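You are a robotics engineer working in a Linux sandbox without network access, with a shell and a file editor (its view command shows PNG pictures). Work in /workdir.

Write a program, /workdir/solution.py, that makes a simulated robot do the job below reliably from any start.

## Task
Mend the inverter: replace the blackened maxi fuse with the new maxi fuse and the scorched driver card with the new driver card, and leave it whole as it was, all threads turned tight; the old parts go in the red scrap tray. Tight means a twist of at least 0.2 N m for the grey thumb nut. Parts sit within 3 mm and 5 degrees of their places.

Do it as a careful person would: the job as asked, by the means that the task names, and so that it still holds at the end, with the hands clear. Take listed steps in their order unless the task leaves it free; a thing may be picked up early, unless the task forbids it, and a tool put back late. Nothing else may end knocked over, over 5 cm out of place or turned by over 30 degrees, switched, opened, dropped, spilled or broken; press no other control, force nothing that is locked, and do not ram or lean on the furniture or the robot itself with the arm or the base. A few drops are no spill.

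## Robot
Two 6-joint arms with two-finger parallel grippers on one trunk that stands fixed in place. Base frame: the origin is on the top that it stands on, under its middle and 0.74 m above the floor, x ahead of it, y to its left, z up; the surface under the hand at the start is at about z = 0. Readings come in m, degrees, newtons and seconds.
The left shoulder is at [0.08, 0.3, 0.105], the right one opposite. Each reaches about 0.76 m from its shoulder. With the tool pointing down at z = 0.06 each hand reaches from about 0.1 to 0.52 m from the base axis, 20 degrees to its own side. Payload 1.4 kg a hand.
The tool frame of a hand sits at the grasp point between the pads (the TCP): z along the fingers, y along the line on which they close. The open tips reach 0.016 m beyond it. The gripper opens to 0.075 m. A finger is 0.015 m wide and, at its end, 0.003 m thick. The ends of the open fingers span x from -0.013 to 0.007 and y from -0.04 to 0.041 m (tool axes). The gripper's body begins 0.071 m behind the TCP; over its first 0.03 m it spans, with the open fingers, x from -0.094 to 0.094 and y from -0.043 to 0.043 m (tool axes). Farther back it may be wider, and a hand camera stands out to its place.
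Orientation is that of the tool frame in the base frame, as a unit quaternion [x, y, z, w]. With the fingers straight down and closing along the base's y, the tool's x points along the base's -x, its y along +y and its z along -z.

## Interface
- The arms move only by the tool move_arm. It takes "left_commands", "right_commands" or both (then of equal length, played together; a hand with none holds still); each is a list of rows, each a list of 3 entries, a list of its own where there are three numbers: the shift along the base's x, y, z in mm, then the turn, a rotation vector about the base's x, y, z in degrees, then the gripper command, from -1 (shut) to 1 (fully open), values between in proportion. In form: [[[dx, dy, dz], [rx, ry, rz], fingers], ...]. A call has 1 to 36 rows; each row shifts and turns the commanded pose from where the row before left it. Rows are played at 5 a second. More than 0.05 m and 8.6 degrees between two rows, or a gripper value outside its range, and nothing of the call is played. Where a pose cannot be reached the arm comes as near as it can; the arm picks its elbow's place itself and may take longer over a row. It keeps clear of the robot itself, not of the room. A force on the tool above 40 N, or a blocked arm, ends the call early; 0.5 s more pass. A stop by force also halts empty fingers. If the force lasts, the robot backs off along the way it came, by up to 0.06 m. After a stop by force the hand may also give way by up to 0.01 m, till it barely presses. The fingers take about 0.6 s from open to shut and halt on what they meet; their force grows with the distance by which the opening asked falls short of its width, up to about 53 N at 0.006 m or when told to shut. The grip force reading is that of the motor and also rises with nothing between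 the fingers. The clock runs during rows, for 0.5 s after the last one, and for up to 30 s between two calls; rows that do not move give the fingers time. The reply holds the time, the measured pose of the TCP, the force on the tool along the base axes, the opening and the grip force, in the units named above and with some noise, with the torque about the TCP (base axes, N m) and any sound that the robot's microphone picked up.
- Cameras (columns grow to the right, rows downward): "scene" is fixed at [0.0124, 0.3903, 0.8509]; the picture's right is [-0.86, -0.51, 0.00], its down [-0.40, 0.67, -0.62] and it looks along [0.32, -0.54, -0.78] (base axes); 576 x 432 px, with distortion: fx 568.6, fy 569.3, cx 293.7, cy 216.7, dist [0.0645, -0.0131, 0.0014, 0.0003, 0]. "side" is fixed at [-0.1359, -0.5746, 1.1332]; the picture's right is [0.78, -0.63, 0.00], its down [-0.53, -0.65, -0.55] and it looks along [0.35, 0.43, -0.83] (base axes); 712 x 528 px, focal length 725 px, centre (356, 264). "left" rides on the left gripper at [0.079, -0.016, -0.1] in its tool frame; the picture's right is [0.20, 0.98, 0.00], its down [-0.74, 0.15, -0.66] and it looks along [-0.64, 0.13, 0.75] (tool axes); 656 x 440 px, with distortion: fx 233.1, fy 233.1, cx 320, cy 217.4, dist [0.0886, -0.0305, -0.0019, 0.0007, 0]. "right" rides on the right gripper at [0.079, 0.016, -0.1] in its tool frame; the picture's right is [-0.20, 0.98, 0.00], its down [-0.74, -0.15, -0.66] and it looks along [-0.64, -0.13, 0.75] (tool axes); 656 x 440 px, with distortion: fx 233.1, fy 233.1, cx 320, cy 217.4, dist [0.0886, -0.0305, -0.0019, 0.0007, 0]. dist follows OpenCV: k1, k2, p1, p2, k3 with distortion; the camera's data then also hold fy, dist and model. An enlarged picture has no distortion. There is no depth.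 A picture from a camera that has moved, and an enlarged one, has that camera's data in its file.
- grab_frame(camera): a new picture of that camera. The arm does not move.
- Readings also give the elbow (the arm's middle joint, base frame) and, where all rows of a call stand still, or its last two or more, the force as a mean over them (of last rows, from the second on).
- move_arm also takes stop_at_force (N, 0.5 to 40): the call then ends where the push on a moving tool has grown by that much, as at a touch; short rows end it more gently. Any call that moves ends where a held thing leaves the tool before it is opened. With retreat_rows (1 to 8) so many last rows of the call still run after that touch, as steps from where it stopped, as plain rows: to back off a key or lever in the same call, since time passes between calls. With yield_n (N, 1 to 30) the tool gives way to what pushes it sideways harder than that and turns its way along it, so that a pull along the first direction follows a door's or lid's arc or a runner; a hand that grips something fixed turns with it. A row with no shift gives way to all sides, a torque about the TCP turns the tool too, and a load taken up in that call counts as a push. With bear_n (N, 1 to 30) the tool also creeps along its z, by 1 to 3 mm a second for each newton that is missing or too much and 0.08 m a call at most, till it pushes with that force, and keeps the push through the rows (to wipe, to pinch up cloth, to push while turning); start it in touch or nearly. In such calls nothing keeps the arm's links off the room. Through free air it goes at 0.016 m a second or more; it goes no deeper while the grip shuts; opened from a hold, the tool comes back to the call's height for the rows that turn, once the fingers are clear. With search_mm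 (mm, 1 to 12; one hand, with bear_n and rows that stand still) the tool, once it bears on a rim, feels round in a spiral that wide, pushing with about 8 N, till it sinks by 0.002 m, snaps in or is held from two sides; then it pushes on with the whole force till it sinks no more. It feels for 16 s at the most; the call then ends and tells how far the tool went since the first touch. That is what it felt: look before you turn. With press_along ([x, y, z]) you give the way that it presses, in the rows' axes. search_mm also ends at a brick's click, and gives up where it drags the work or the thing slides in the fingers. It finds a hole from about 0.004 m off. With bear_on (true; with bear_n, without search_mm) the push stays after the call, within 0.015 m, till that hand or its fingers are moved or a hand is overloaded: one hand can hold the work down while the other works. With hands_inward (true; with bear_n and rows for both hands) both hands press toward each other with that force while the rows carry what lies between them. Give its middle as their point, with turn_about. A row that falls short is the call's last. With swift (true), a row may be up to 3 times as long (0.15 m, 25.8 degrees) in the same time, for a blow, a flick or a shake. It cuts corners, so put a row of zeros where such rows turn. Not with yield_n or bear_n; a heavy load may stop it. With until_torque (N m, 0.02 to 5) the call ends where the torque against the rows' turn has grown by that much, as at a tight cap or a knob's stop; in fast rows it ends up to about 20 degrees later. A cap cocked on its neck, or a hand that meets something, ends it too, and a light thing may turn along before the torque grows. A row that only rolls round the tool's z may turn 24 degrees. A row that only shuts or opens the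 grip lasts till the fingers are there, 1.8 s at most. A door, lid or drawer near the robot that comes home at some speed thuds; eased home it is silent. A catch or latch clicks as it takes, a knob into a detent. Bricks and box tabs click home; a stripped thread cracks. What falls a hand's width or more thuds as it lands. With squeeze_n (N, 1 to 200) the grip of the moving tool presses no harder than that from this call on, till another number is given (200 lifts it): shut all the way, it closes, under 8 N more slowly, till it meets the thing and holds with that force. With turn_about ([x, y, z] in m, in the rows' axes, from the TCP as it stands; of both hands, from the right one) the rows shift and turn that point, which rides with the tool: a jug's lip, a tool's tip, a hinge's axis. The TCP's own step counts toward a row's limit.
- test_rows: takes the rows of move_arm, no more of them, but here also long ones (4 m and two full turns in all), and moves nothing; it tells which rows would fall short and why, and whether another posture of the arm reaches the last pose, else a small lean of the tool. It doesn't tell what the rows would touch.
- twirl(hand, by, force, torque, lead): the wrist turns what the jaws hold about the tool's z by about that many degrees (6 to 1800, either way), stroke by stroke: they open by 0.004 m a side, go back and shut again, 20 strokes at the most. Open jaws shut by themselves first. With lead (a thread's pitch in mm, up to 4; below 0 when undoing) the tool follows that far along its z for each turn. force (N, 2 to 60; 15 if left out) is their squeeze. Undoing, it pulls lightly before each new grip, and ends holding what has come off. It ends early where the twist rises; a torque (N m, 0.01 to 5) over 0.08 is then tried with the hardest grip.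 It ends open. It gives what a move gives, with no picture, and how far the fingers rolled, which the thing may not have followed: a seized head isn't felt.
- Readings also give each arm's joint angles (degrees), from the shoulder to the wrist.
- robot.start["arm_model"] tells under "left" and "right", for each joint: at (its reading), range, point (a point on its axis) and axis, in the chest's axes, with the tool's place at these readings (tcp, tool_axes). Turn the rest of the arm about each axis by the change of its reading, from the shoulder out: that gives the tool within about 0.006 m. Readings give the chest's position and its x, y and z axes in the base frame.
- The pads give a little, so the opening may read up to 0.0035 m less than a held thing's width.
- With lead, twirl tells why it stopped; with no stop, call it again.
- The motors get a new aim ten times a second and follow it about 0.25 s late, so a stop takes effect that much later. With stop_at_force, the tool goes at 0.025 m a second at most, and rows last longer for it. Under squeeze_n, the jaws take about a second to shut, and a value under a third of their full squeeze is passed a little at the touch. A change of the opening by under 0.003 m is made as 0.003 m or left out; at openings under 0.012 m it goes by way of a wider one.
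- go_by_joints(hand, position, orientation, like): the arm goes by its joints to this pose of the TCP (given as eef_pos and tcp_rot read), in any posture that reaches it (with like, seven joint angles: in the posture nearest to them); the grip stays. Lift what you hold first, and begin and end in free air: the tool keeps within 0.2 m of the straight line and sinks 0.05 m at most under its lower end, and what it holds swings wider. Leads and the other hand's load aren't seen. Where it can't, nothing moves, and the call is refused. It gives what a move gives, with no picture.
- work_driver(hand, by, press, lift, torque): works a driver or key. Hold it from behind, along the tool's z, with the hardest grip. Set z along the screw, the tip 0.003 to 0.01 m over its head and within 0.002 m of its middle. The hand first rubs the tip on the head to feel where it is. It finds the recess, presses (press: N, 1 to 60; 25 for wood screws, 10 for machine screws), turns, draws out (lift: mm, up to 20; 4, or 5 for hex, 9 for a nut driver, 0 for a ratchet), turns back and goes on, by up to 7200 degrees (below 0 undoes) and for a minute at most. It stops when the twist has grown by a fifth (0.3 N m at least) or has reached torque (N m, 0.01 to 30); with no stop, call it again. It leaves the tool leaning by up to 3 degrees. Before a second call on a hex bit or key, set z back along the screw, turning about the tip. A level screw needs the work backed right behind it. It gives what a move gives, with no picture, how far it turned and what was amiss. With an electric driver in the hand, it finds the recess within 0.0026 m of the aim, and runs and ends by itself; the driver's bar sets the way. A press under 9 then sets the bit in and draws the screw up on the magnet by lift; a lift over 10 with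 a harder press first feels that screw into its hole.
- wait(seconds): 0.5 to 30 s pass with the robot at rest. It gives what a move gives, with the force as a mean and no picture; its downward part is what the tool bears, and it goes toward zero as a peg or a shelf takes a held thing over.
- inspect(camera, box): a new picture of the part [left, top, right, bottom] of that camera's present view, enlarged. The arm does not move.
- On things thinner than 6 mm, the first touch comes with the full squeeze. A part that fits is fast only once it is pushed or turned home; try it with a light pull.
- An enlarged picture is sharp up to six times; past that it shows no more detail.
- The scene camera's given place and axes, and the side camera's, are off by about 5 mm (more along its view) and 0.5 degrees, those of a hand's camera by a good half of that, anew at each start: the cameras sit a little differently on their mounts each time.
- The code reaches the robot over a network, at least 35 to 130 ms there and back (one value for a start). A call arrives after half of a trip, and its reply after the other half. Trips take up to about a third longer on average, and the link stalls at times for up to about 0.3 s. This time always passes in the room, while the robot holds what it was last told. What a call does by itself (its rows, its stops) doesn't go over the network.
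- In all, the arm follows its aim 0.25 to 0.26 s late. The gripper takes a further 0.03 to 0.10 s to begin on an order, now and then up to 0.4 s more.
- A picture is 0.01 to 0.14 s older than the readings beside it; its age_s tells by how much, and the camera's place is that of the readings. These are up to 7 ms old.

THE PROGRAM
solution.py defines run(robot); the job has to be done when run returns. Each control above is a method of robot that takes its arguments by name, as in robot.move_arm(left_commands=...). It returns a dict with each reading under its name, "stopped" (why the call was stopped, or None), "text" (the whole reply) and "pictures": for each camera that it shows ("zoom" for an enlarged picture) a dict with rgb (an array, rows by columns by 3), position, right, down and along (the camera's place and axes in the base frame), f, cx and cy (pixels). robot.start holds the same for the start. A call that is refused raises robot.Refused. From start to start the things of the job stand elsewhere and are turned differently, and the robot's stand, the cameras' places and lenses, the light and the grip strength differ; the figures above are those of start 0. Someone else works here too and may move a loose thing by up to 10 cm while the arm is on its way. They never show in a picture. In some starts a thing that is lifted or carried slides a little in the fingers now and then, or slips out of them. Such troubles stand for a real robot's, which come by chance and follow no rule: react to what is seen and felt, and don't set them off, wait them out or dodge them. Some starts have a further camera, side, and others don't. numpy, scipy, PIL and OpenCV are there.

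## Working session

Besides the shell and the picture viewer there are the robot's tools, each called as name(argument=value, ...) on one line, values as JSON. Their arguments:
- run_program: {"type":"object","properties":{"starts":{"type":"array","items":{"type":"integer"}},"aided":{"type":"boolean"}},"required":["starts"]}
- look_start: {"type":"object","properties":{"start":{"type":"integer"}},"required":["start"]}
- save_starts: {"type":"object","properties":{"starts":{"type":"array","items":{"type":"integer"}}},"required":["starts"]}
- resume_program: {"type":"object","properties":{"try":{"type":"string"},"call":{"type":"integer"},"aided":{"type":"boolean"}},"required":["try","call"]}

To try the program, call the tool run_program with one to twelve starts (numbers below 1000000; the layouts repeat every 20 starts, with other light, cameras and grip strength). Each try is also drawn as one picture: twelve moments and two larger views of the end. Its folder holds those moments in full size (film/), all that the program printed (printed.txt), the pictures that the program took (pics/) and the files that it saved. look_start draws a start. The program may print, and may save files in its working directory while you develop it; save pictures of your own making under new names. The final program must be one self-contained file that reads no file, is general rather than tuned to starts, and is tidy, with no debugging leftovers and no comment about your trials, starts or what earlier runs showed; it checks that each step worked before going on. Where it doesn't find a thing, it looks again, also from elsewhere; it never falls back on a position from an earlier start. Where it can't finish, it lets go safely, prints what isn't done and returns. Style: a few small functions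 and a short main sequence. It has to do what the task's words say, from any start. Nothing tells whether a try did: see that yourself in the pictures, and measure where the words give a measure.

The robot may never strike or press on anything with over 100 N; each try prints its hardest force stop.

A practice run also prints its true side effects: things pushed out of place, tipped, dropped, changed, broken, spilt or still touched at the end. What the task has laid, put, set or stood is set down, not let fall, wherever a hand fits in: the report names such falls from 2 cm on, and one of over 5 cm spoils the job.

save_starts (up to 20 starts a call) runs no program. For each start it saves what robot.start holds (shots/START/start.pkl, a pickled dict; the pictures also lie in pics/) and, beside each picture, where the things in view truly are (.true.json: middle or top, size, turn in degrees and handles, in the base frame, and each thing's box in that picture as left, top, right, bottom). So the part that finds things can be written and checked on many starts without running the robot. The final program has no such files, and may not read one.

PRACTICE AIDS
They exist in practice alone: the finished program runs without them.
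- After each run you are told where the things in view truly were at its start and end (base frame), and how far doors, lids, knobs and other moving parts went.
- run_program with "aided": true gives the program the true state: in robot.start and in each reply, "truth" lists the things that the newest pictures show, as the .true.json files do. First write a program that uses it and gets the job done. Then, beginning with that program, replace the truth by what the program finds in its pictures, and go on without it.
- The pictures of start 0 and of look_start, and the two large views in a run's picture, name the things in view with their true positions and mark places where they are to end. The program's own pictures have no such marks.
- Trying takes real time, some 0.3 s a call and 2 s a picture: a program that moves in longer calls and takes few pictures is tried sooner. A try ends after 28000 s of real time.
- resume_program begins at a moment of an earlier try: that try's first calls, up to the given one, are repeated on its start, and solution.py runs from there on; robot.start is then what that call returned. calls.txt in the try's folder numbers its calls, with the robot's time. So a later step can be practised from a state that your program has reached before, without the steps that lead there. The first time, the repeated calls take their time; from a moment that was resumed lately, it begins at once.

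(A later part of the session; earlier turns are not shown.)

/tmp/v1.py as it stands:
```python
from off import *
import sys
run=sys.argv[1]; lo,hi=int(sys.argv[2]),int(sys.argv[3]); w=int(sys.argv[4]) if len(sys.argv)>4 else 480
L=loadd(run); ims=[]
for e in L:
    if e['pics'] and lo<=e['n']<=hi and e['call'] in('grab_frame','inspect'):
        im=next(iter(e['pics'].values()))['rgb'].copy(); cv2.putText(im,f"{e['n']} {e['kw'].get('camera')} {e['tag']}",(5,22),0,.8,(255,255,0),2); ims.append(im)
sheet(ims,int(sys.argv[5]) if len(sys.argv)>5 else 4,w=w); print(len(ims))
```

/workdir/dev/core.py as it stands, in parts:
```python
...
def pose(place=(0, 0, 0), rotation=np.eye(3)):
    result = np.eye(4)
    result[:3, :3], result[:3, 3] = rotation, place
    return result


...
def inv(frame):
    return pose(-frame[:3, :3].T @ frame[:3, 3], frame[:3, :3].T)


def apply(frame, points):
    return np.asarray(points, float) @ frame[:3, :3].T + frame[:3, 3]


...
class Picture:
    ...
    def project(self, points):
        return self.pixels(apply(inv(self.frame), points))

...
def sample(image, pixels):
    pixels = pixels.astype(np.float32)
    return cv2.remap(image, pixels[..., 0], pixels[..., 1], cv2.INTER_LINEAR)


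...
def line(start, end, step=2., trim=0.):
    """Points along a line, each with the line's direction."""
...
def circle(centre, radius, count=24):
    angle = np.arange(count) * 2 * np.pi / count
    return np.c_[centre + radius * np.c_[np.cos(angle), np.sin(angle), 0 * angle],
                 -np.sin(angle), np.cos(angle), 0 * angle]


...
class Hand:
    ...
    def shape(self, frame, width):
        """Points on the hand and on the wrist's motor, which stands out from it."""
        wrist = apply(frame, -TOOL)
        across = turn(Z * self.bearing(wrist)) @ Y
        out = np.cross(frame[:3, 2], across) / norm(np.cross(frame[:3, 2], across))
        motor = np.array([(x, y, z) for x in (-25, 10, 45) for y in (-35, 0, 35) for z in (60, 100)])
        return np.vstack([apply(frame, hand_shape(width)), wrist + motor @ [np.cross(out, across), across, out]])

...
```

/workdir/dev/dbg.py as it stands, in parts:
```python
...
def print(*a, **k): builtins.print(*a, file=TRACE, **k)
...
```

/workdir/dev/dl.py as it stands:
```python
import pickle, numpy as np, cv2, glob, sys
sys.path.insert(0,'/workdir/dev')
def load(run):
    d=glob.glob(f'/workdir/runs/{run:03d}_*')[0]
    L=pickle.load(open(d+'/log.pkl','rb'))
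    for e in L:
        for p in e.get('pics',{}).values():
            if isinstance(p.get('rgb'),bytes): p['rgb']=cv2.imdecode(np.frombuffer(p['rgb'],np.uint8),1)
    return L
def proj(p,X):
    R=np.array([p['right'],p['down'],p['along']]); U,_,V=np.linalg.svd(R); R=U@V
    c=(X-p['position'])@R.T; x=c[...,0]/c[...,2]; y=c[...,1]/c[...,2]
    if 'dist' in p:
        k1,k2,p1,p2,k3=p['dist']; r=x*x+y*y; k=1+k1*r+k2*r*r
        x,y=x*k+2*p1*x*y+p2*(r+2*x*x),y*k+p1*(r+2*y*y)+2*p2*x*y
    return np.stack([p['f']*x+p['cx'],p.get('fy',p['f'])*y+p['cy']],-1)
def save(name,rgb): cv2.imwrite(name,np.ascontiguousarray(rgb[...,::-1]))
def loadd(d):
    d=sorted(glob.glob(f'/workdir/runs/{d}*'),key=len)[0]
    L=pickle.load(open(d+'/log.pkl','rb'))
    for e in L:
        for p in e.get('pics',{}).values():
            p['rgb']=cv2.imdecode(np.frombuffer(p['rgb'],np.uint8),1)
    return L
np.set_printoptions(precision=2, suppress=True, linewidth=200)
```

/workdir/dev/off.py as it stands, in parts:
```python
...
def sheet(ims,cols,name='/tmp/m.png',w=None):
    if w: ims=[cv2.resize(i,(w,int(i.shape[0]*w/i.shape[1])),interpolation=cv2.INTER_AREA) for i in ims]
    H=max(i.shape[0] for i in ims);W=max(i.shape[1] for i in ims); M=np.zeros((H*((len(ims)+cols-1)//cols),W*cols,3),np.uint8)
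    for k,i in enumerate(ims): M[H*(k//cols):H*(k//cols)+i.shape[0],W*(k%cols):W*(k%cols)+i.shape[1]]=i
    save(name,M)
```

View /tmp/m.png

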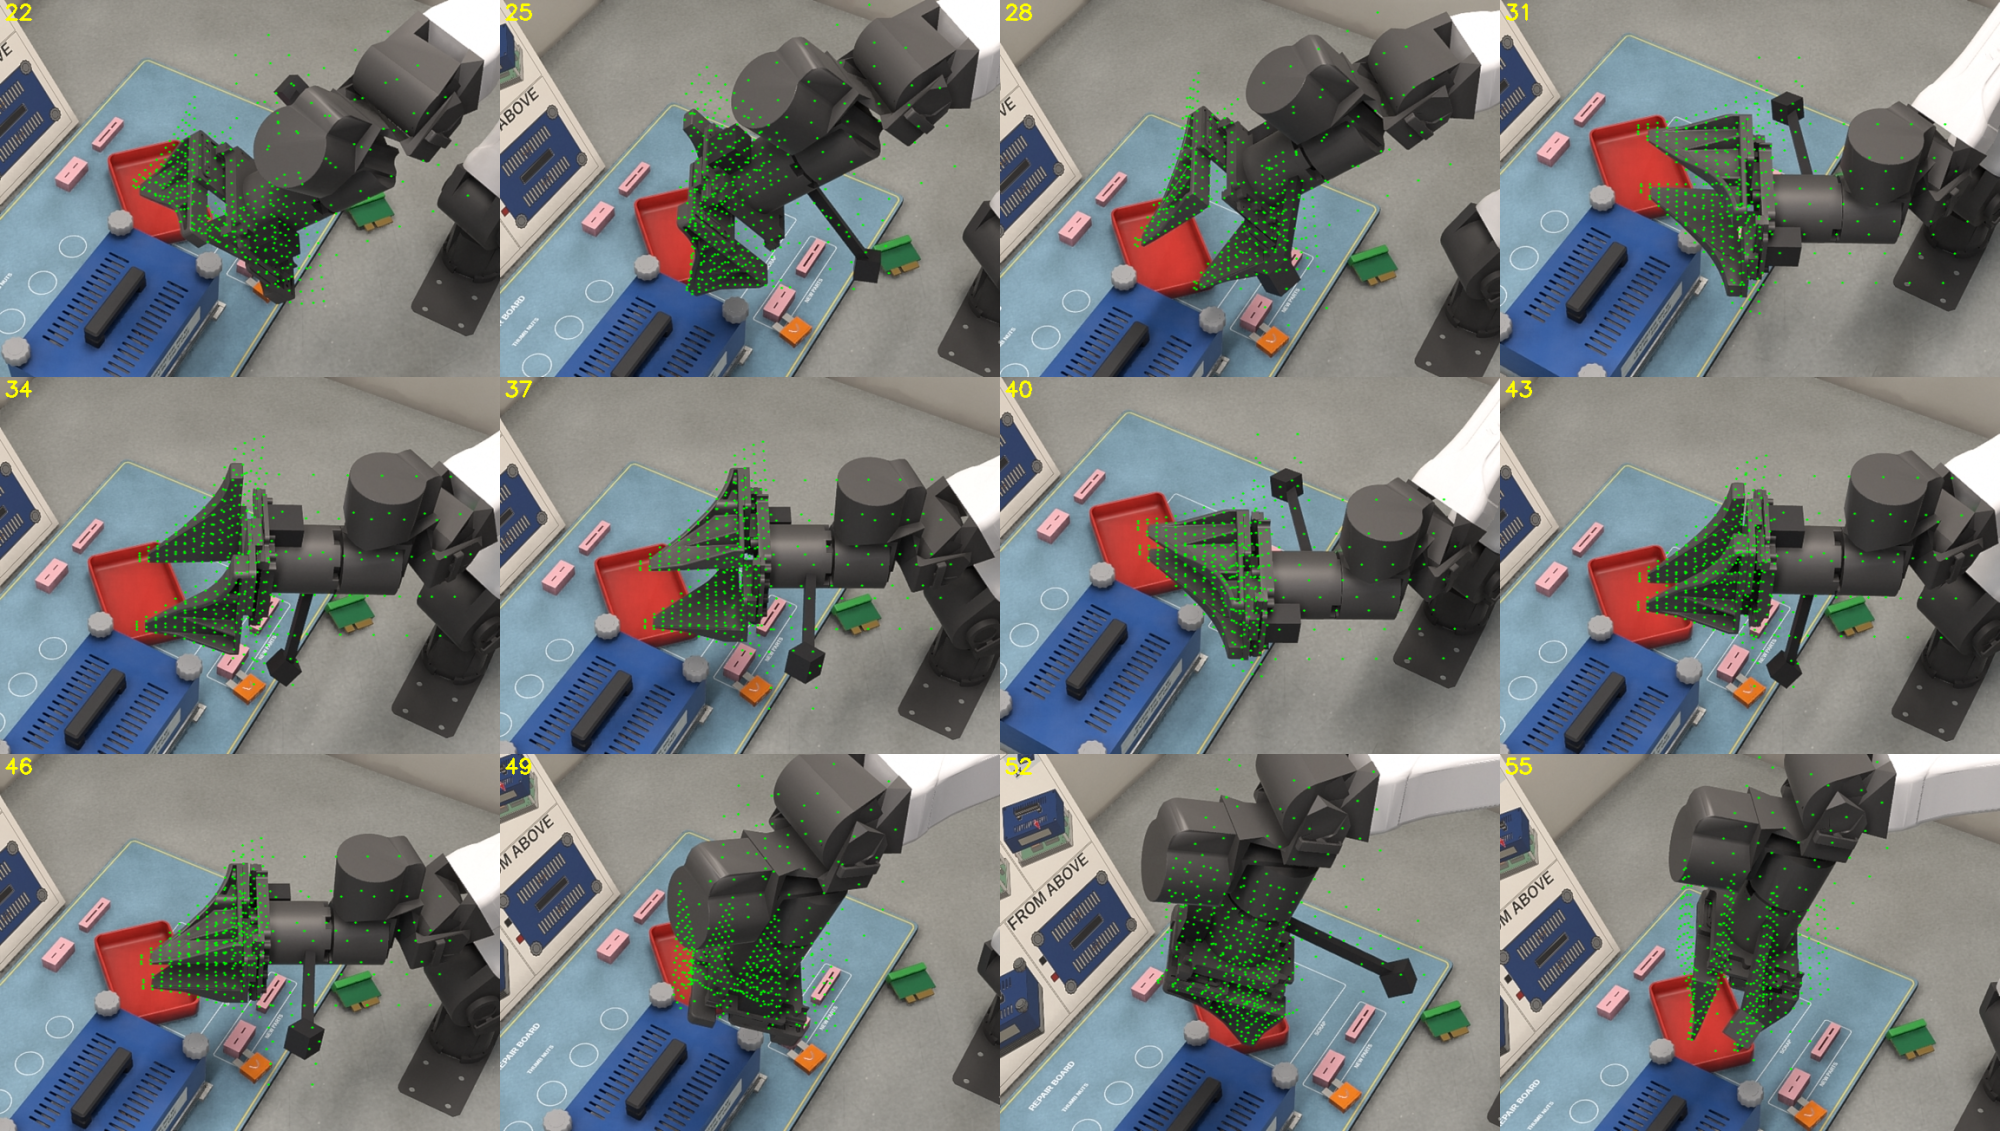

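```bash
cd /workdir && export PYTHONPATH=$PYTHONPATH:/workdir/dev; cat > /tmp/v3.py <<'E'
from off import *
D=pickle.load(open('/tmp/shape.pkl','rb'))
ims=[]
for k in (3,4,5,7):
    p,T,w=D[k]; T=T@pose((0,0,-9))
    im=cv2.resize((255*(p.rgb/255)**.6).astype(np.uint8),None,fx=3,fy=3,interpolation=cv2.INTER_CUBIC)
    for pts,col in ((line((0,0,16),(0,0,-170),10)[:,:3],(255,0,0)),(line((-140,0,-70),(100,0,-70),10)[:,:3],(255,255,0)),(line((-44,-100,-70),(-44,100,-70),10)[:,:3],(0,255,255)),([(0,w/2,16),(0,-w/2,16)],(0,255,0))):
        for x,y in (p.project(apply(T,pts))+.5)*3-.5: cv2.circle(im,(int(x),int(y)),3,col,-1)
    print(k,(inv(T)@p.frame)[:3,3])
    ims.append(im[250:1150,350:1450])
sheet(ims,2,w=950)
E
python3 /tmp/v3.py
```

```text
3 [-531.41 -627.4   -10.49]
4 [-622.95  536.16   -3.1 ]
5 [532.06 628.92 -27.18]
7 [-619.52  538.76   -3.29]
```

View /tmp/m.png

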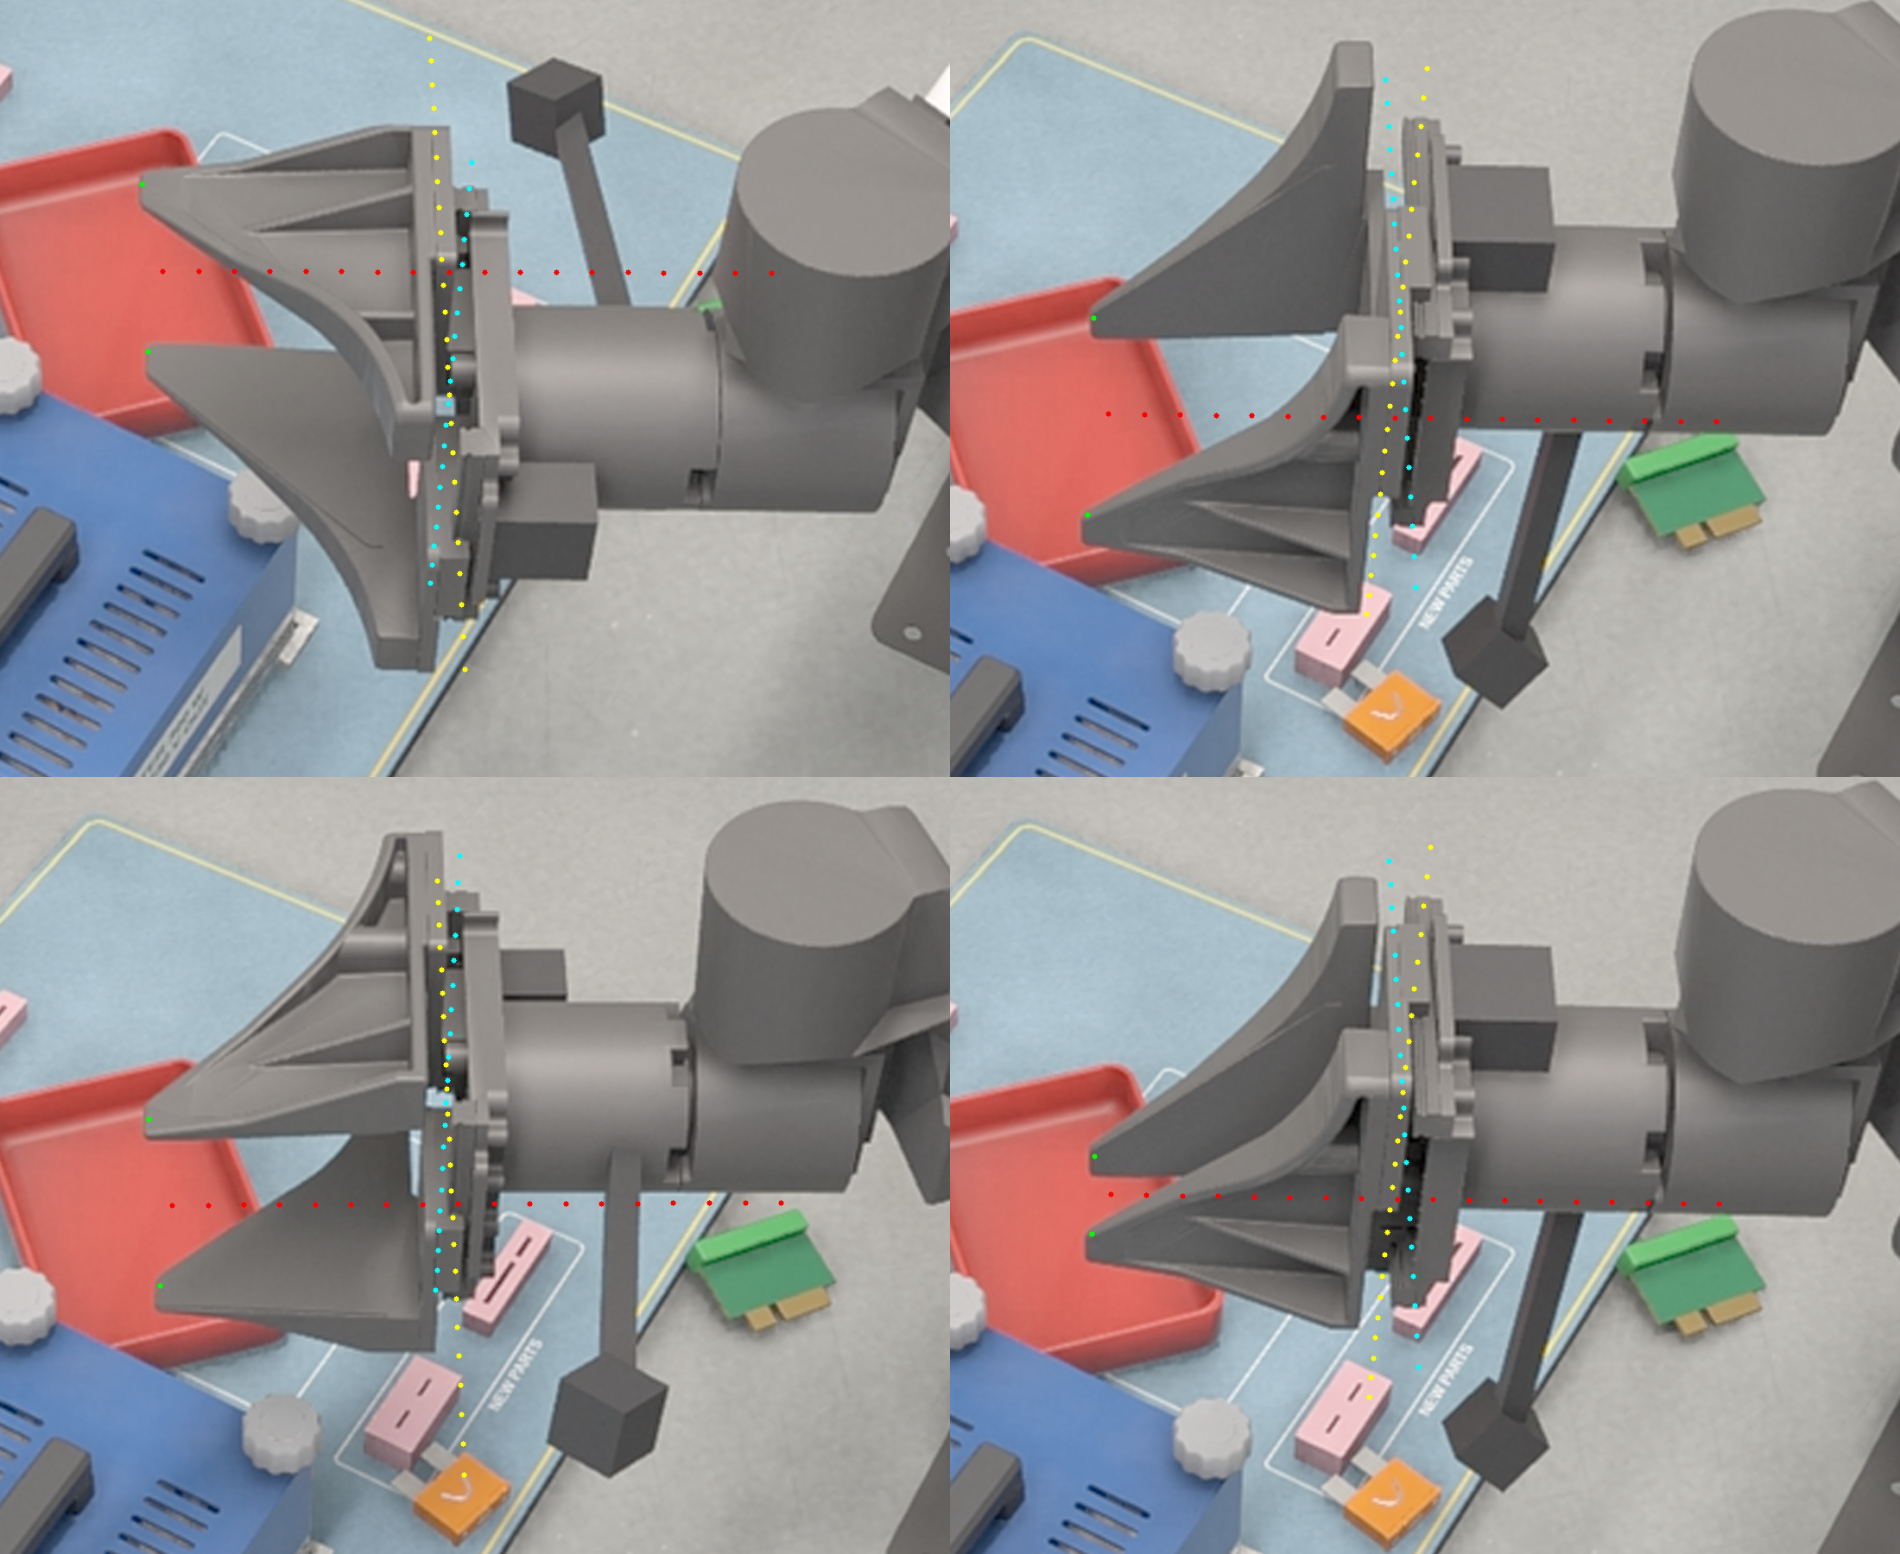

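```bash
cd /workdir && export PYTHONPATH=$PYTHONPATH:/workdir/dev; cat > /tmp/v4.py <<'E'
from off import *
D=pickle.load(open('/tmp/shape.pkl','rb'))
ims=[]
# rectify on planes y=const (inner face) and x=const
for k,axis,val in ((4,1,-37.5),(3,1,37.5),(5,1,-37.5),(5,0,7)):
    p,T,w=D[k]; T=T@pose((0,0,-9))
    zs=np.arange(30,-130,-.2); us=np.arange(-120,30,.2) if axis==1 else np.arange(-75,75,.2)*1.3
    U,Zs=np.meshgrid(us,zs,indexing='ij'); P=np.stack([U,0*U+val,Zs] if axis==1 else [0*U+val,U,Zs],-1)
    im=(255*(sample(p.rgb,p.project(apply(T,P)))/255)**.6).astype(np.uint8)
    for z in range(20,-130,-10):
        c=int((30-z)*5); im[::4,c]=(255,255,0); cv2.putText(im,str(z),(c-12,12),0,.4,(255,0,0),1)
    for u in range(-120,100,10):
        r=np.searchsorted(us,u)
        if 0<r<len(us): im[r,::4]=(255,255,0); cv2.putText(im,str(u),(0,r+4),0,.4,(255,0,0),1)
    ims.append(im)
sheet(ims,2)
E
python3 /tmp/v4.py
```

```text
(no output)
```

View /tmp/m.png

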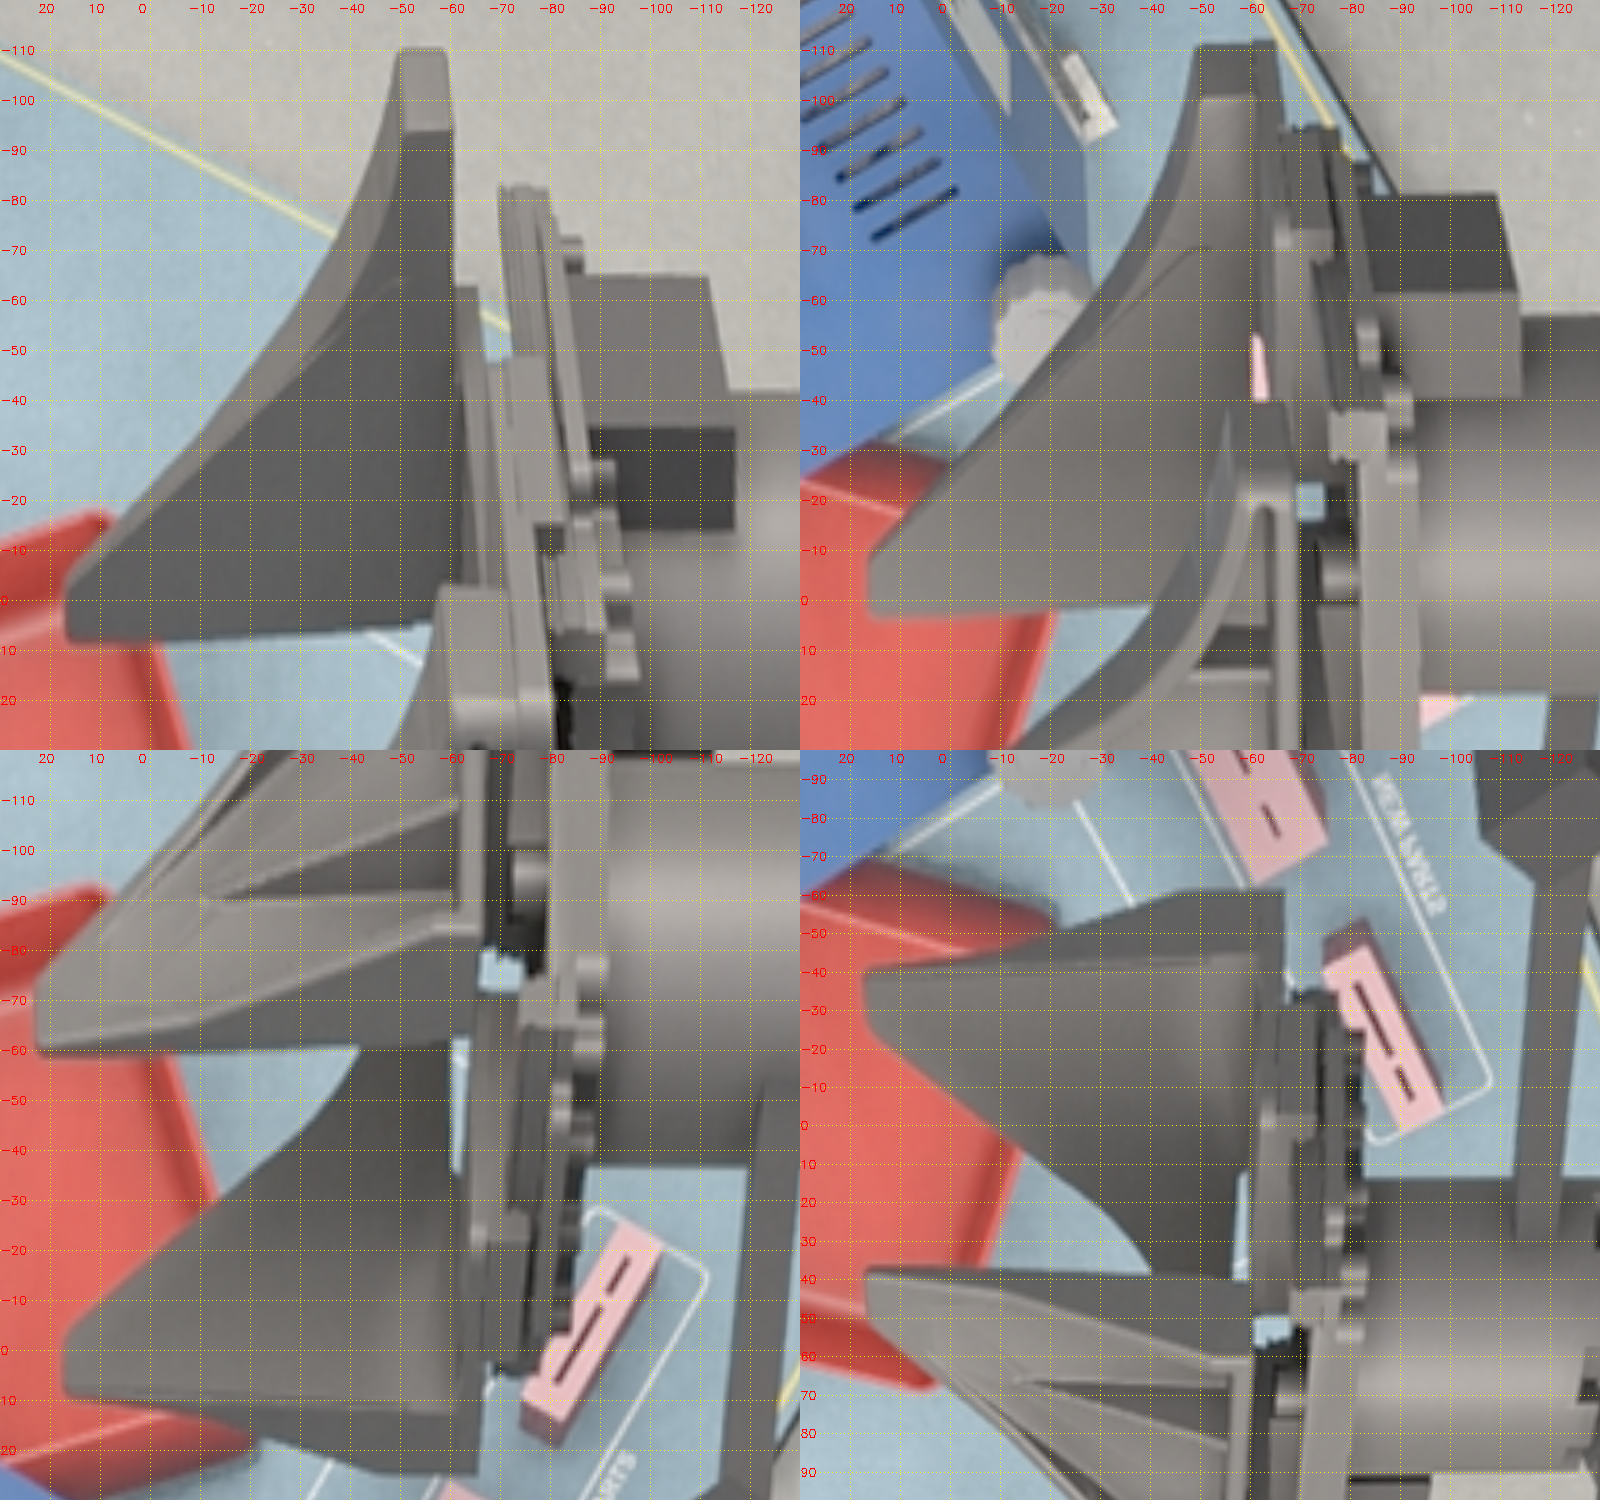

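```bash
cd /workdir && ls runs; cat dev/e8.py dev/e9.py dev/e10.py | cut -c1-260; for r in runs/013* runs/014*; do echo $r; cut -c1-200 $r/trace.txt | tail -42; done
```

```text
002_start9
003_start9
004_start9
005_start12
005_start4
005_start5
006_start4
007_start4
008_start4
009_start4
010_start4
011_start1
011_start12
011_start4
011_start5
012_start1
012_start19
012_start3
012_start4
013_start19
014_start19
015_start20
015_start21
015_start22
015_start26
015_start28
015_start29
015_start30
015_start31
015_start36
015_start38
016_start22
016_start25
016_start31
017_start0
def run(robot):
    robot,L,R=setup(robot); W=L.placed@inv(L.foot)
    try:
        for h in (L,R):
            look(h); h.swing(W@tool((300,-380*h.side,120),-50*h.side)); print(h.calibrate(), h.cal)
            h.swing(W@tool((300,-300*h.side,130),0)); look(h); h.swing(W@tool((300,-200*h.side,140),45*h.side)); look(h)
        R.jaws(75); R.swing(W@tool((300,-170,150),0)); look(R)
        L.swing(W@tool((300,100,200),-90,45)); look(L)
        L.swing(W@tool((330,0,230),-90,85)); robot.tag='side'; look(L); L.zoom(R.place+Z*60,140)
        R.swing(W@tool((300,-170,150),90)); look(R); L.zoom(R.place+Z*60,140)
        R.jaws(10); L.zoom(R.place+Z*30,70)
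    finally: dump(robot); print(LOG[0]['real']%10000,LOG[-1]['real']%10000)
def views(h, point, radius, poses, tag):
    for p, yaw, pitch in poses:
        h.swing(tool(p, yaw, pitch)); look(h); h.robot.tag = tag
        for q in point: h.zoom(np.array(q, float), radius)
        h.robot.tag = ''
def run(robot):
    robot, L, R = resume(robot, '012_start19', 211); W = L.placed @ inv(L.foot)
    try:
        L.jaws(75)
        views(L, [(0, 0, 66)], 85, [((10, 0, 140), -20, 0), ((0, -20, 140), -90, 0)], 'guard')
        views(L, [(0, 60, 66), (0, 0, 70)], 22, [((30, 30, 125), -20, 0)], 'guard')
        lift_off(L, np.array([0, 0, 82.5]), 45, np.array([138, 245, 0.]), 41, 10); mark(robot, 'guard off')
        say(truth(robot, 'inverter guard')); L.jaws(75)
        views(L, [(0, 0, 35)], 95, [((20, 0, 150), 0, 0), ((0, -30, 150), -90, 0)], 'in')
        views(L, [(-22, 25, 40), (-22, -22, 40)], 38, [((0, 0, 125), 0, 0), ((-30, 0, 110), 0, 30), ((-20, -10, 120), -90, 0), ((0, -10, 120), -130, 0)], 'in')
        say([(t['name'], t.get('centre'), t['size'], t.get('foot_top_z')) for t in robot.last['truth']])
    finally: dump(robot)
def views(h, point, radius, poses, tag):
    for p, yaw, pitch in poses:
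        h.swing(tool(p, yaw, pitch)); look(h); h.robot.tag = tag
        for q in point: h.zoom(np.array(q, float), radius)
        h.robot.tag = ''
def pull(h, name, top, thick):
    robot = h.robot; f = tool(top + Z * 3, -90, 10)
    h.opening(thick + 14); h.travel(shifted(f, Z * 30), 115); look(h); h.settle(shifted(f, Z * 30), 1); h.glide(f, 5); look(h); h.settle(f); h.jaws(0); show(h, 'grip', f)
    q = h.q.copy(); c = h.command.copy(); f = h.true()
    for F in range(4, 33, 3):
        h.play([c + h.strain(q, Z * F)]); show(h, 'pull %d' % F, f); print(truth(robot, name), truth(robot, 'inverter chassis'))
        if h.place[2] > f[2, 3] + 8: break
    up = shifted(f, Z * 18); h.glide(up); h.settle(up); look(h); robot.tag = 'held'; h.zoom(top, 45); robot.tag = ''; mark(robot, name)
    for d in ((0, 0), (1, 0), (2, 0), (-1.5, 0), (0, 1.5), (0, -3)):
        a = shifted(f, np.r_[d, 15]); h.glide(a); h.settle(a, .4); show(h, 'above', f)
        h.glide(shifted(f, np.r_[d, 4]), 2); show(h, 'down %s' % (d,), f); print(truth(robot, name))
    h.glide(up); h.settle(shifted(f, Z * 15), .4); h.glide(shifted(f, Z * 4), 2); q = h.q.copy(); c = h.command.copy()
    for F in range(2, 27, 4):
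        h.play([c + h.strain(q, -Z * F)]); show(h, 'push %d' % F, f); print(truth(robot, name))
    h.play([c]); h.play([c + h.strain(q, Z * k) for k in (10, 20, 25)]); h.rise(115); show(h, 'out')
def run(robot):
    robot, L, R = resume(robot, '013_start19', 280); W = L.placed @ inv(L.foot)
    try:
        for name, top, thick, y in (('blackened maxi fuse', (-23.5, 30, 54), 9, 0), ('scorched driver card', (-21.5, -24, 61), 12, 30)):
            pull(L, name, np.array(top), thick)
            f = tool((45 + y, -172, 50), -90, 10); L.travel(f); L.jaws(30); L.rise(SAFE)
        mark(robot, 'empty'); L.jaws(75)
        views(L, [(-22, 30, 33), (-22, -24, 33)], 30, [((20, 0, 110), 0, 0), ((-30, 0, 100), 0, 30), ((-20, -30, 110), -90, 0), ((0, -30, 120), -130, 0)], 'in')
    finally: dump(robot)
runs/013_start19
216 fix l 326 [-0.57  0.91  1.23 -0.36 -0.04 -0.29]
219 fix l 174 [-0.94  0.32 -0.84 -0.04  0.15  0.01]
222 fix l 244 [-0.    0.51  0.92 -0.1   0.02 -0.21]
grip (np.float64(7.987932206779234), -90, 10)
228 fix l 136 [ 0.76 -1.1  -0.12 -0.08  0.11 -0.01]
239 fix l 114 [ 0.67 -0.26 -0.2  -0.04  0.05 -0.12]
243 gripped l p[-0.4   0.33 82.63] z[-0.03 -9.6 ] F [-4.1  7.4 -0.1] T [ 0.    0.03 -0.04] w 12.8 53.8  ['stops so far: 1']
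244 lifted l p[  2.74  -3.93 125.71] z[  0.48 -10.76] e[ 2.74 -3.93 -1.79] [-0.83 -0.51 -0.12] F [-5.6  5.2 -4.2] T [-0.01 -0.07  0.01] w 12.8 53.9  ['stops so far: 1']
[ 0.62 -1.55  1.53  0.34 -0.02  0.67]
247 fix l 123 [-0.39  0.27 -0.38 -0.06  0.04 -0.1 ]
250 fix l 83 [-1.1   0.24 -0.32  0.01 -0.32  0.19]
254 set l p[138.77 244.48  42.23] z[ 0.87 -9.99] e[  0.77  -0.52 -14.27] [-0.04 -0.93 -0.23] F [ 1.6 -0.2  1.8] T [ 0.12  0.06 -0.04] w 12.8 53.7  ['stops so far: 1']
257 fix l 149 [ 0.4  -1.59 -0.01  0.25  0.   -0.18]
mark 257 guard off
[[138.0, 244.0, 22.0, -90.0, 0]]
260 fix l 201 [ 0.02  0.44  0.74 -0.21 -0.06 -0.15]
263 fix l 178 [-0.86  0.11 -0.47  0.02  0.33  0.04]
266 fix l 165 [-0.6   0.34  1.06 -0.11 -0.24 -0.32]
270 fix l 115 [ 0.82  0.48  0.52 -0.    0.1   0.21]
274 fix l 195 [-0.92 -0.5  -0.27 -0.05  0.15 -0.11]
278 fix l 202 [ 0.02  0.15  0.78 -0.16  0.2   0.03]
[('inverter guard', [0.413, 0.244, 0.022], [0.14, 0.088, 0.012], [0.016, 0.028]), ('inverter cover', [0.264, 0.244, 0.045], [0.19, 0.12, 0.074], [0.008, 0.082]), ('new maxi fuse', [0.064, -0.123, 0.00
runs/014_start19
414 pull 13 l p[-21.14 -24.46  89.31] z[  1.72 -12.26] e[-1.41 -2.45 10.94] [-1.7  -0.17  0.13] F [ 0.6 -0.5 -1.7] T [0.01 0.07 0.04] w 0.0 41.6  
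[[-32.0, -29.0, 43.0, -86.0, 4]] [[-12.0, 2.0, 49.0, -86.0, 2]]
424 fix l 159 [ 0.07  0.25 -0.05 -0.08  0.11 -0.12]
mark 425 scorched driver card
427 above l p[-19.96 -21.78  93.28] z[  1.48 -10.21] e[-0.23  0.23 14.91] [ 0.39  0.04 -0.02] F [-1.1 -0.4  2.1] T [0.07 0.08 0.02] w 0.0 41.7  
428 down (0, 0) l p[-19.33 -21.54  81.96] z[  1.48 -10.42] e[0.4  0.48 3.59] [0.18 0.05 0.07] F [ 2.6 -3.8  1.9] T [0.08 0.01 0.06] w 0.0 41.5  
[[-32.0, -30.0, 43.0, -86.0, 3]]
437 above l p[-19.2  -21.87  93.55] z[  1.39 -10.9 ] e[ 0.53  0.15 15.18] [-0.3   0.09 -0.23] F [ 0.4 -1.2  2.5] T [ 0.05 -0.04  0.06] w 0.0 41.3  
438 down (1, 0) l p[-18.74 -21.89  85.23] z[  1.64 -10.95] e[0.99 0.12 6.86] [-0.36 -0.13 -0.07] F [2.  0.2 2.6] T [ 0.05  0.1  -0.05] w 0.0 41.7  
[[-32.0, -30.0, 43.0, -86.0, 3]]
443 above l p[-17.66 -21.81  93.63] z[  1.62 -10.2 ] e[ 2.07  0.21 15.25] [ 0.4 -0.1  0. ] F [-1.3  1.7 -3.2] T [-0.09  0.02 -0.02] w 0.0 41.5  
444 down (2, 0) l p[-18.55 -20.47  83.86] z[  1.36 -10.15] e[1.18 1.54 5.49] [0.46 0.17 0.01] F [ 2.8 -5.8  1.3] T [ 0.1  -0.02  0.03] w 0.0 41.9  
[[-32.0, -30.0, 43.0, -86.0, 3]]
453 above l p[-20.67 -22.08  91.99] z[  1.17 -10.5 ] e[-0.94 -0.06 13.62] [0.09 0.42 0.29] F [ 3.9 -3.5  1.1] T [0.01 0.07 0.05] w 0.0 41.8  
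454 down (-1.5, 0) l p[-20.71 -22.37  84.67] z[  1.2  -10.58] e[-0.98 -0.35  6.3 ] [0.02 0.37 0.2 ] F [ 3.  -4.7  2.5] T [0.04 0.06 0.03] w 0.0 41.8  
[[-32.0, -30.0, 43.0, -86.0, 3]]
461 above l p[-19.95 -20.63  93.25] z[  1.46 -10.23] e[-0.22  1.38 14.88] [ 0.38  0.02 -0.24] F [ 1.6 -3.5  0.8] T [-0.05  0.05  0.02] w 0.0 41.9  
462 down (0, 1.5) l p[-20.8  -20.43  84.59] z[  1.19 -10.34] e[-1.07  1.58  6.22] [ 0.27  0.28 -0.29] F [ 2.1 -4.9  1.9] T [ 0.09  0.02 -0.05] w 0.0 41.6  
[[-32.0, -30.0, 43.0, -86.0, 3]]
471 above l p[-18.41 -24.32  95.72] z[  1.64 -10.63] e[ 1.32 -2.3  17.35] [-0.04 -0.02  0.48] F [-1.5  1.9 -0.8] T [ 0.01  0.02 -0.02] w 0.0 41.5  
472 down (0, -3) l p[-20.18 -24.89  84.04] z[  1.5  -10.74] e[-0.45 -2.87  5.67] [-0.15  0.06  0.2 ] F [ 1.5 -0.6  1.9] T [ 0.06 -0.01  0.05] w 0.0 41.3  
[[-32.0, -30.0, 43.0, -86.0, 3]]
483 push 2 l p[-22.2  -19.09  78.23] z[ 0.74 -9.61] e[-2.47  2.93 -0.14] [ 1.01  0.79 -0.06] F [ 2.  -5.2  2. ] T [0.08 0.   0.02] w 0.0 41.3  
[[-32.0, -30.0, 43.0, -86.0, 3]]
484 push 6 l p[-23.15 -17.41  75.71] z[ 0.49 -9.2 ] e[-3.42  4.61 -2.66] [ 1.42  1.04 -0.05] F [ 0.8 -1.9  2.8] T [ 0.08 -0.02  0.03] w 0.0 42.0  
[[-32.0, -30.0, 43.0, -86.0, 3]]
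485 push 10 l p[-25.47 -14.55  71.34] z[-0.07 -8.67] e[-5.74  7.46 -7.03] [ 1.96  1.6  -0.07] F [-1.   0.6  1.7] T [ 0.08 -0.01  0.08] w 0.0 41.5  
[[-33.0, -30.0, 43.0, -86.0, 1]]
486 push 14 l p[-25.49 -13.73  65.77] z[-0.39 -8.19] e[ -5.76   8.28 -12.6 ] [2.44 1.94 0.  ] F [-0.2 -1.5  3.7] T [0.06 0.   0.05] w 0.0 41.2  
[[-34.0, -30.0, 43.0, -86.0, 2]]
487 push 18 l p[-25.31 -12.98  55.73] z[-0.96 -7.31] e[ -5.58   9.03 -22.65] [3.33 2.53 0.09] F [1.1 0.  3.3] T [0.03 0.06 0.07] w 0.0 41.5  
[[-34.0, -30.0, 43.0, -86.0, 4]]
488 push 22 l p[-25.22 -11.69  47.78] z[-1.57 -6.3 ] e[ -5.49  10.32 -30.59] [4.35 3.16 0.21] F [ 1.  -0.4  4.1] T [0.04 0.01 0.03] w 0.0 41.8  
[[-34.0, -30.0, 43.0, -86.0, 4]]
489 push 26 l p[-25.59 -10.24  41.17] z[-2.05 -5.5 ] e[ -5.86  11.78 -37.21] [5.16 3.65 0.28] F [ 1.7 -0.1  6.2] T [-0.1   0.1   0.11] w 0.0 41.5  
[[-35.0, -30.0, 43.0, -86.0, 7]]
491 out l p[ -8.9  -32.55 135.65] z[  6.71 -18.62] F [ 1.3 -0.6 -2.4] T [-0.09  0.    0.02] w 0.0 41.7  
mark 495 empty
498 fix l 165 [-0.3   0.86  0.57  0.06  0.03 -0.1 ]
502 fix l 109 [-0.12  0.54  0.99 -0.13  0.06  0.12]
506 fix l 195 [-1.05 -0.49 -0.34  0.01  0.03 -0.07]
510 fix l 189 [ 0.42  0.14  0.96 -0.16  0.14  0.25]
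```

```bash
cd /workdir && grep -n -A1 "pull \|push \|grip " runs/014_start19/trace.txt | cut -c1-170 | head -64; export PYTHONPATH=$PYTHONPATH:/workdir/dev; python3 /tmp/v1.py 013_start19 257 290 640 3
```

```text
3:296 grip l p[-23.15  29.56  57.02] z[ -0.04 -10.3 ] e[ 0.35 -0.44  0.02] [-0.36  0.01 -0.15] F [ 0.6 -3.9 -0.9] T [ 0.1  -0.06  0.05] w 8.1 54.3  
4:297 pull 4 l p[-22.94  29.38  57.24] z[ -0.01 -10.34] e[ 0.21 -0.17  0.22] [-0.04 -0.03  0.01] F [ 0.2 -2.4 -4.6] T [ 0.08 -0.02  0.05] w 8.1 53.8  
5-[[-23.0, 30.0, 38.0, -90.0, 1]] [[1.0, 6.0, 48.0, -90.0, 0]]
6:298 pull 7 l p[-22.72  29.48  57.65] z[  0.04 -10.4 ] e[ 0.43 -0.08  0.63] [-0.1  -0.07  0.05] F [ 0.6 -1.9 -5.9] T [ 0.05 -0.05  0.06] w 8.1 53.9  
7-[[-23.0, 30.0, 38.0, -90.0, 1]] [[1.0, 6.0, 48.0, -90.0, 0]]
8:299 pull 10 l p[-22.59  29.43  58.24] z[  0.06 -10.54] e[ 0.56 -0.12  1.22] [-0.24 -0.08  0.09] F [ 0.9 -2.2 -8.3] T [0.03 0.02 0.07] w 8.1 54.1  
9-[[-23.0, 30.0, 38.0, -90.0, 0]] [[1.0, 6.0, 48.0, -90.0, 0]]
10:300 pull 13 l p[-22.18  29.51  61.  ] z[  0.26 -10.92] e[ 0.97 -0.05  3.98] [-0.63 -0.27  0.15] F [  0.5  -0.1 -11.1] T [ 0.02 -0.03  0.06] w 8.1 54.3  
11-[[-23.0, 30.0, 41.0, -90.0, 0]] [[2.0, 6.0, 50.0, -90.0, 2]]
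12:301 pull 16 l p[-22.01  29.2   63.34] z[  0.45 -11.19] e[ 1.14 -0.36  6.33] [-0.9  -0.47  0.14] F [ -1.1   0.9 -13.7] T [0.03 0.1  0.03] w 8.1 53.9  
13-[[-23.0, 30.0, 43.0, -90.0, 1]] [[3.0, 6.0, 51.0, -90.0, 4]]
14:302 pull 19 l p[-21.83  29.07  66.09] z[  0.67 -11.43] e[ 1.32 -0.49  9.08] [-1.15 -0.7   0.14] F [ -1.3   0.6 -14.9] T [0.01 0.16 0.03] w 8.1 53.8  
15-[[-22.0, 30.0, 45.0, -90.0, 1]] [[4.0, 6.0, 53.0, -90.0, 5]]
--
36:379 push 2 l p[-23.58  30.53  65.6 ] z[ -0.18 -10.13] e[-0.43  0.97  8.58] [ 0.17  0.08 -0.34] F [-0.2  0.9  7.8] T [ 0.05  0.08 -0.1 ] w 7.8 54.0  
37-[[-23.0, 30.0, 48.0, -90.0, 0]]
38:380 push 6 l p[-23.63  30.68  63.42] z[ -0.2 -10.1] e[-0.48  1.12  6.4 ] [ 0.2   0.1  -0.34] F [-0.1  1.1  9.5] T [ 0.04  0.06 -0.13] w 7.8 53.9  
39-[[-23.0, 30.0, 45.0, -90.0, 0]]
40:381 push 10 l p[-24.16  30.63  62.11] z[ -0.22 -10.09] e[-1.01  1.07  5.09] [ 0.22  0.11 -0.42] F [ 1.9 -1.3 13.1] T [ 0.   -0.01 -0.17] w 7.8 54.1  
41-[[-23.0, 30.0, 44.0, -90.0, 0]]
42:382 push 14 l p[-24.56  30.44  61.  ] z[ -0.17 -10.03] e[-1.41  0.89  3.98] [ 0.27  0.04 -0.53] F [ 1.7  0.  15.5] T [ 0.    0.   -0.11] w 7.8 53.6  
43-[[-23.0, 30.0, 43.0, -90.0, 0]]
44:383 push 18 l p[-24.53  30.54  56.76] z[-0.3  -9.85] e[-1.37  0.98 -0.26] [ 0.46  0.17 -0.53] F [ 0.6  1.5 16.9] T [-0.03 -0.09 -0.14] w 7.8 54.2  ['heard: snap']
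45-[[-23.0, 30.0, 39.0, -90.0, 0]]
46:384 push 22 l p[-24.6   30.66  56.38] z[-0.31 -9.84] e[-1.45  1.1  -0.64] [ 0.47  0.18 -0.53] F [ 1.4  0.6 20.7] T [ 0.07  0.   -0.11] w 7.8 53.7  
47-[[-23.0, 30.0, 39.0, -90.0, 0]]
48:385 push 26 l p[-25.19  31.35  55.13] z[-0.46 -9.62] e[-2.04  1.8  -1.89] [ 0.69  0.33 -0.54] F [-0.5  0.5 22.9] T [ 0.06 -0.03 -0.12] w 7.8 53.7  
49-[[-23.0, 30.0, 39.0, -90.0, 0]]
--
53:410 grip l p[-19.73 -22.02  78.37] z[  1.52 -10.6 ] e[ 1.77  1.98 14.37] [-0.66 -1.57 -0.12] F [-2.   1.7  4.2] T [ 0.   -0.04 -0.06] w 17.7 0.2 stopped in row 1 (left
54:411 pull 4 l p[-25.12 -21.6   79.54] z[  0.02 -10.88] e[-5.39  0.41  1.17] [-0.29  1.53  0.01] F [-0.3 -0.1  1.9] T [ 0.04  0.12 -0.04] w 0.0 41.3  
55-[[-31.0, -29.0, 43.0, -86.0, 6]] [[-12.0, 2.0, 49.0, -86.0, 2]]
56:412 pull 7 l p[-23.54 -20.97  80.21] z[  0.61 -10.74] e[-3.81  1.05  1.83] [-0.14  0.94  0.1 ] F [ 0.2  0.7 -1.2] T [0.05 0.1  0.  ] w 0.0 41.8  
57-[[-32.0, -29.0, 43.0, -86.0, 4]] [[-12.0, 2.0, 49.0, -86.0, 2]]
58:413 pull 10 l p[-22.17 -22.57  82.18] z[  0.99 -11.08] e[-2.44 -0.55  3.81] [-0.5   0.57  0.17] F [-0.3 -0.5 -2.9] T [-0.01  0.08  0.02] w 0.0 41.3  
59-[[-32.0, -29.0, 43.0, -86.0, 4]] [[-12.0, 2.0, 49.0, -86.0, 2]]
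60:414 pull 13 l p[-21.14 -24.46  89.31] z[  1.72 -12.26] e[-1.41 -2.45 10.94] [-1.7  -0.17  0.13] F [ 0.6 -0.5 -1.7] T [0.01 0.07 0.04] w 0.0 41.6  
61-[[-32.0, -29.0, 43.0, -86.0, 4]] [[-12.0, 2.0, 49.0, -86.0, 2]]
--
82:483 push 2 l p[-22.2  -19.09  78.23] z[ 0.74 -9.61] e[-2.47  2.93 -0.14] [ 1.01  0.79 -0.06] F [ 2.  -5.2  2. ] T [0.08 0.   0.02] w 0.0 41.3  
83-[[-32.0, -30.0, 43.0, -86.0, 3]]
84:484 push 6 l p[-23.15 -17.41  75.71] z[ 0.49 -9.2 ] e[-3.42  4.61 -2.66] [ 1.42  1.04 -0.05] F [ 0.8 -1.9  2.8] T [ 0.08 -0.02  0.03] w 0.0 42.0  
85-[[-32.0, -30.0, 43.0, -86.0, 3]]
86:485 push 10 l p[-25.47 -14.55  71.34] z[-0.07 -8.67] e[-5.74  7.46 -7.03] [ 1.96  1.6  -0.07] F [-1.   0.6  1.7] T [ 0.08 -0.01  0.08] w 0.0 41.5  
87-[[-33.0, -30.0, 43.0, -86.0, 1]]
88:486 push 14 l p[-25.49 -13.73  65.77] z[-0.39 -8.19] e[ -5.76   8.28 -12.6 ] [2.44 1.94 0.  ] F [-0.2 -1.5  3.7] T [0.06 0.   0.05] w 0.0 41.2  
89-[[-34.0, -30.0, 43.0, -86.0, 2]]
90:487 push 18 l p[-25.31 -12.98  55.73] z[-0.96 -7.31] e[ -5.58   9.03 -22.65] [3.33 2.53 0.09] F [1.1 0.  3.3] T [0.03 0.06 0.07] w 0.0 41.5  
91-[[-34.0, -30.0, 43.0, -86.0, 4]]
92:488 push 22 l p[-25.22 -11.69  47.78] z[-1.57 -6.3 ] e[ -5.49  10.32 -30.59] [4.35 3.16 0.21] F [ 1.  -0.4  4.1] T [0.04 0.01 0.03] w 0.0 41.8  
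93-[[-34.0, -30.0, 43.0, -86.0, 4]]
94:489 push 26 l p[-25.59 -10.24  41.17] z[-2.05 -5.5 ] e[ -5.86  11.78 -37.21] [5.16 3.65 0.28] F [ 1.7 -0.1  6.2] T [-0.1   0.1   0.11] w 0.0 41.5  
95-[[-35.0, -30.0, 43.0, -86.0, 7]]
17
```

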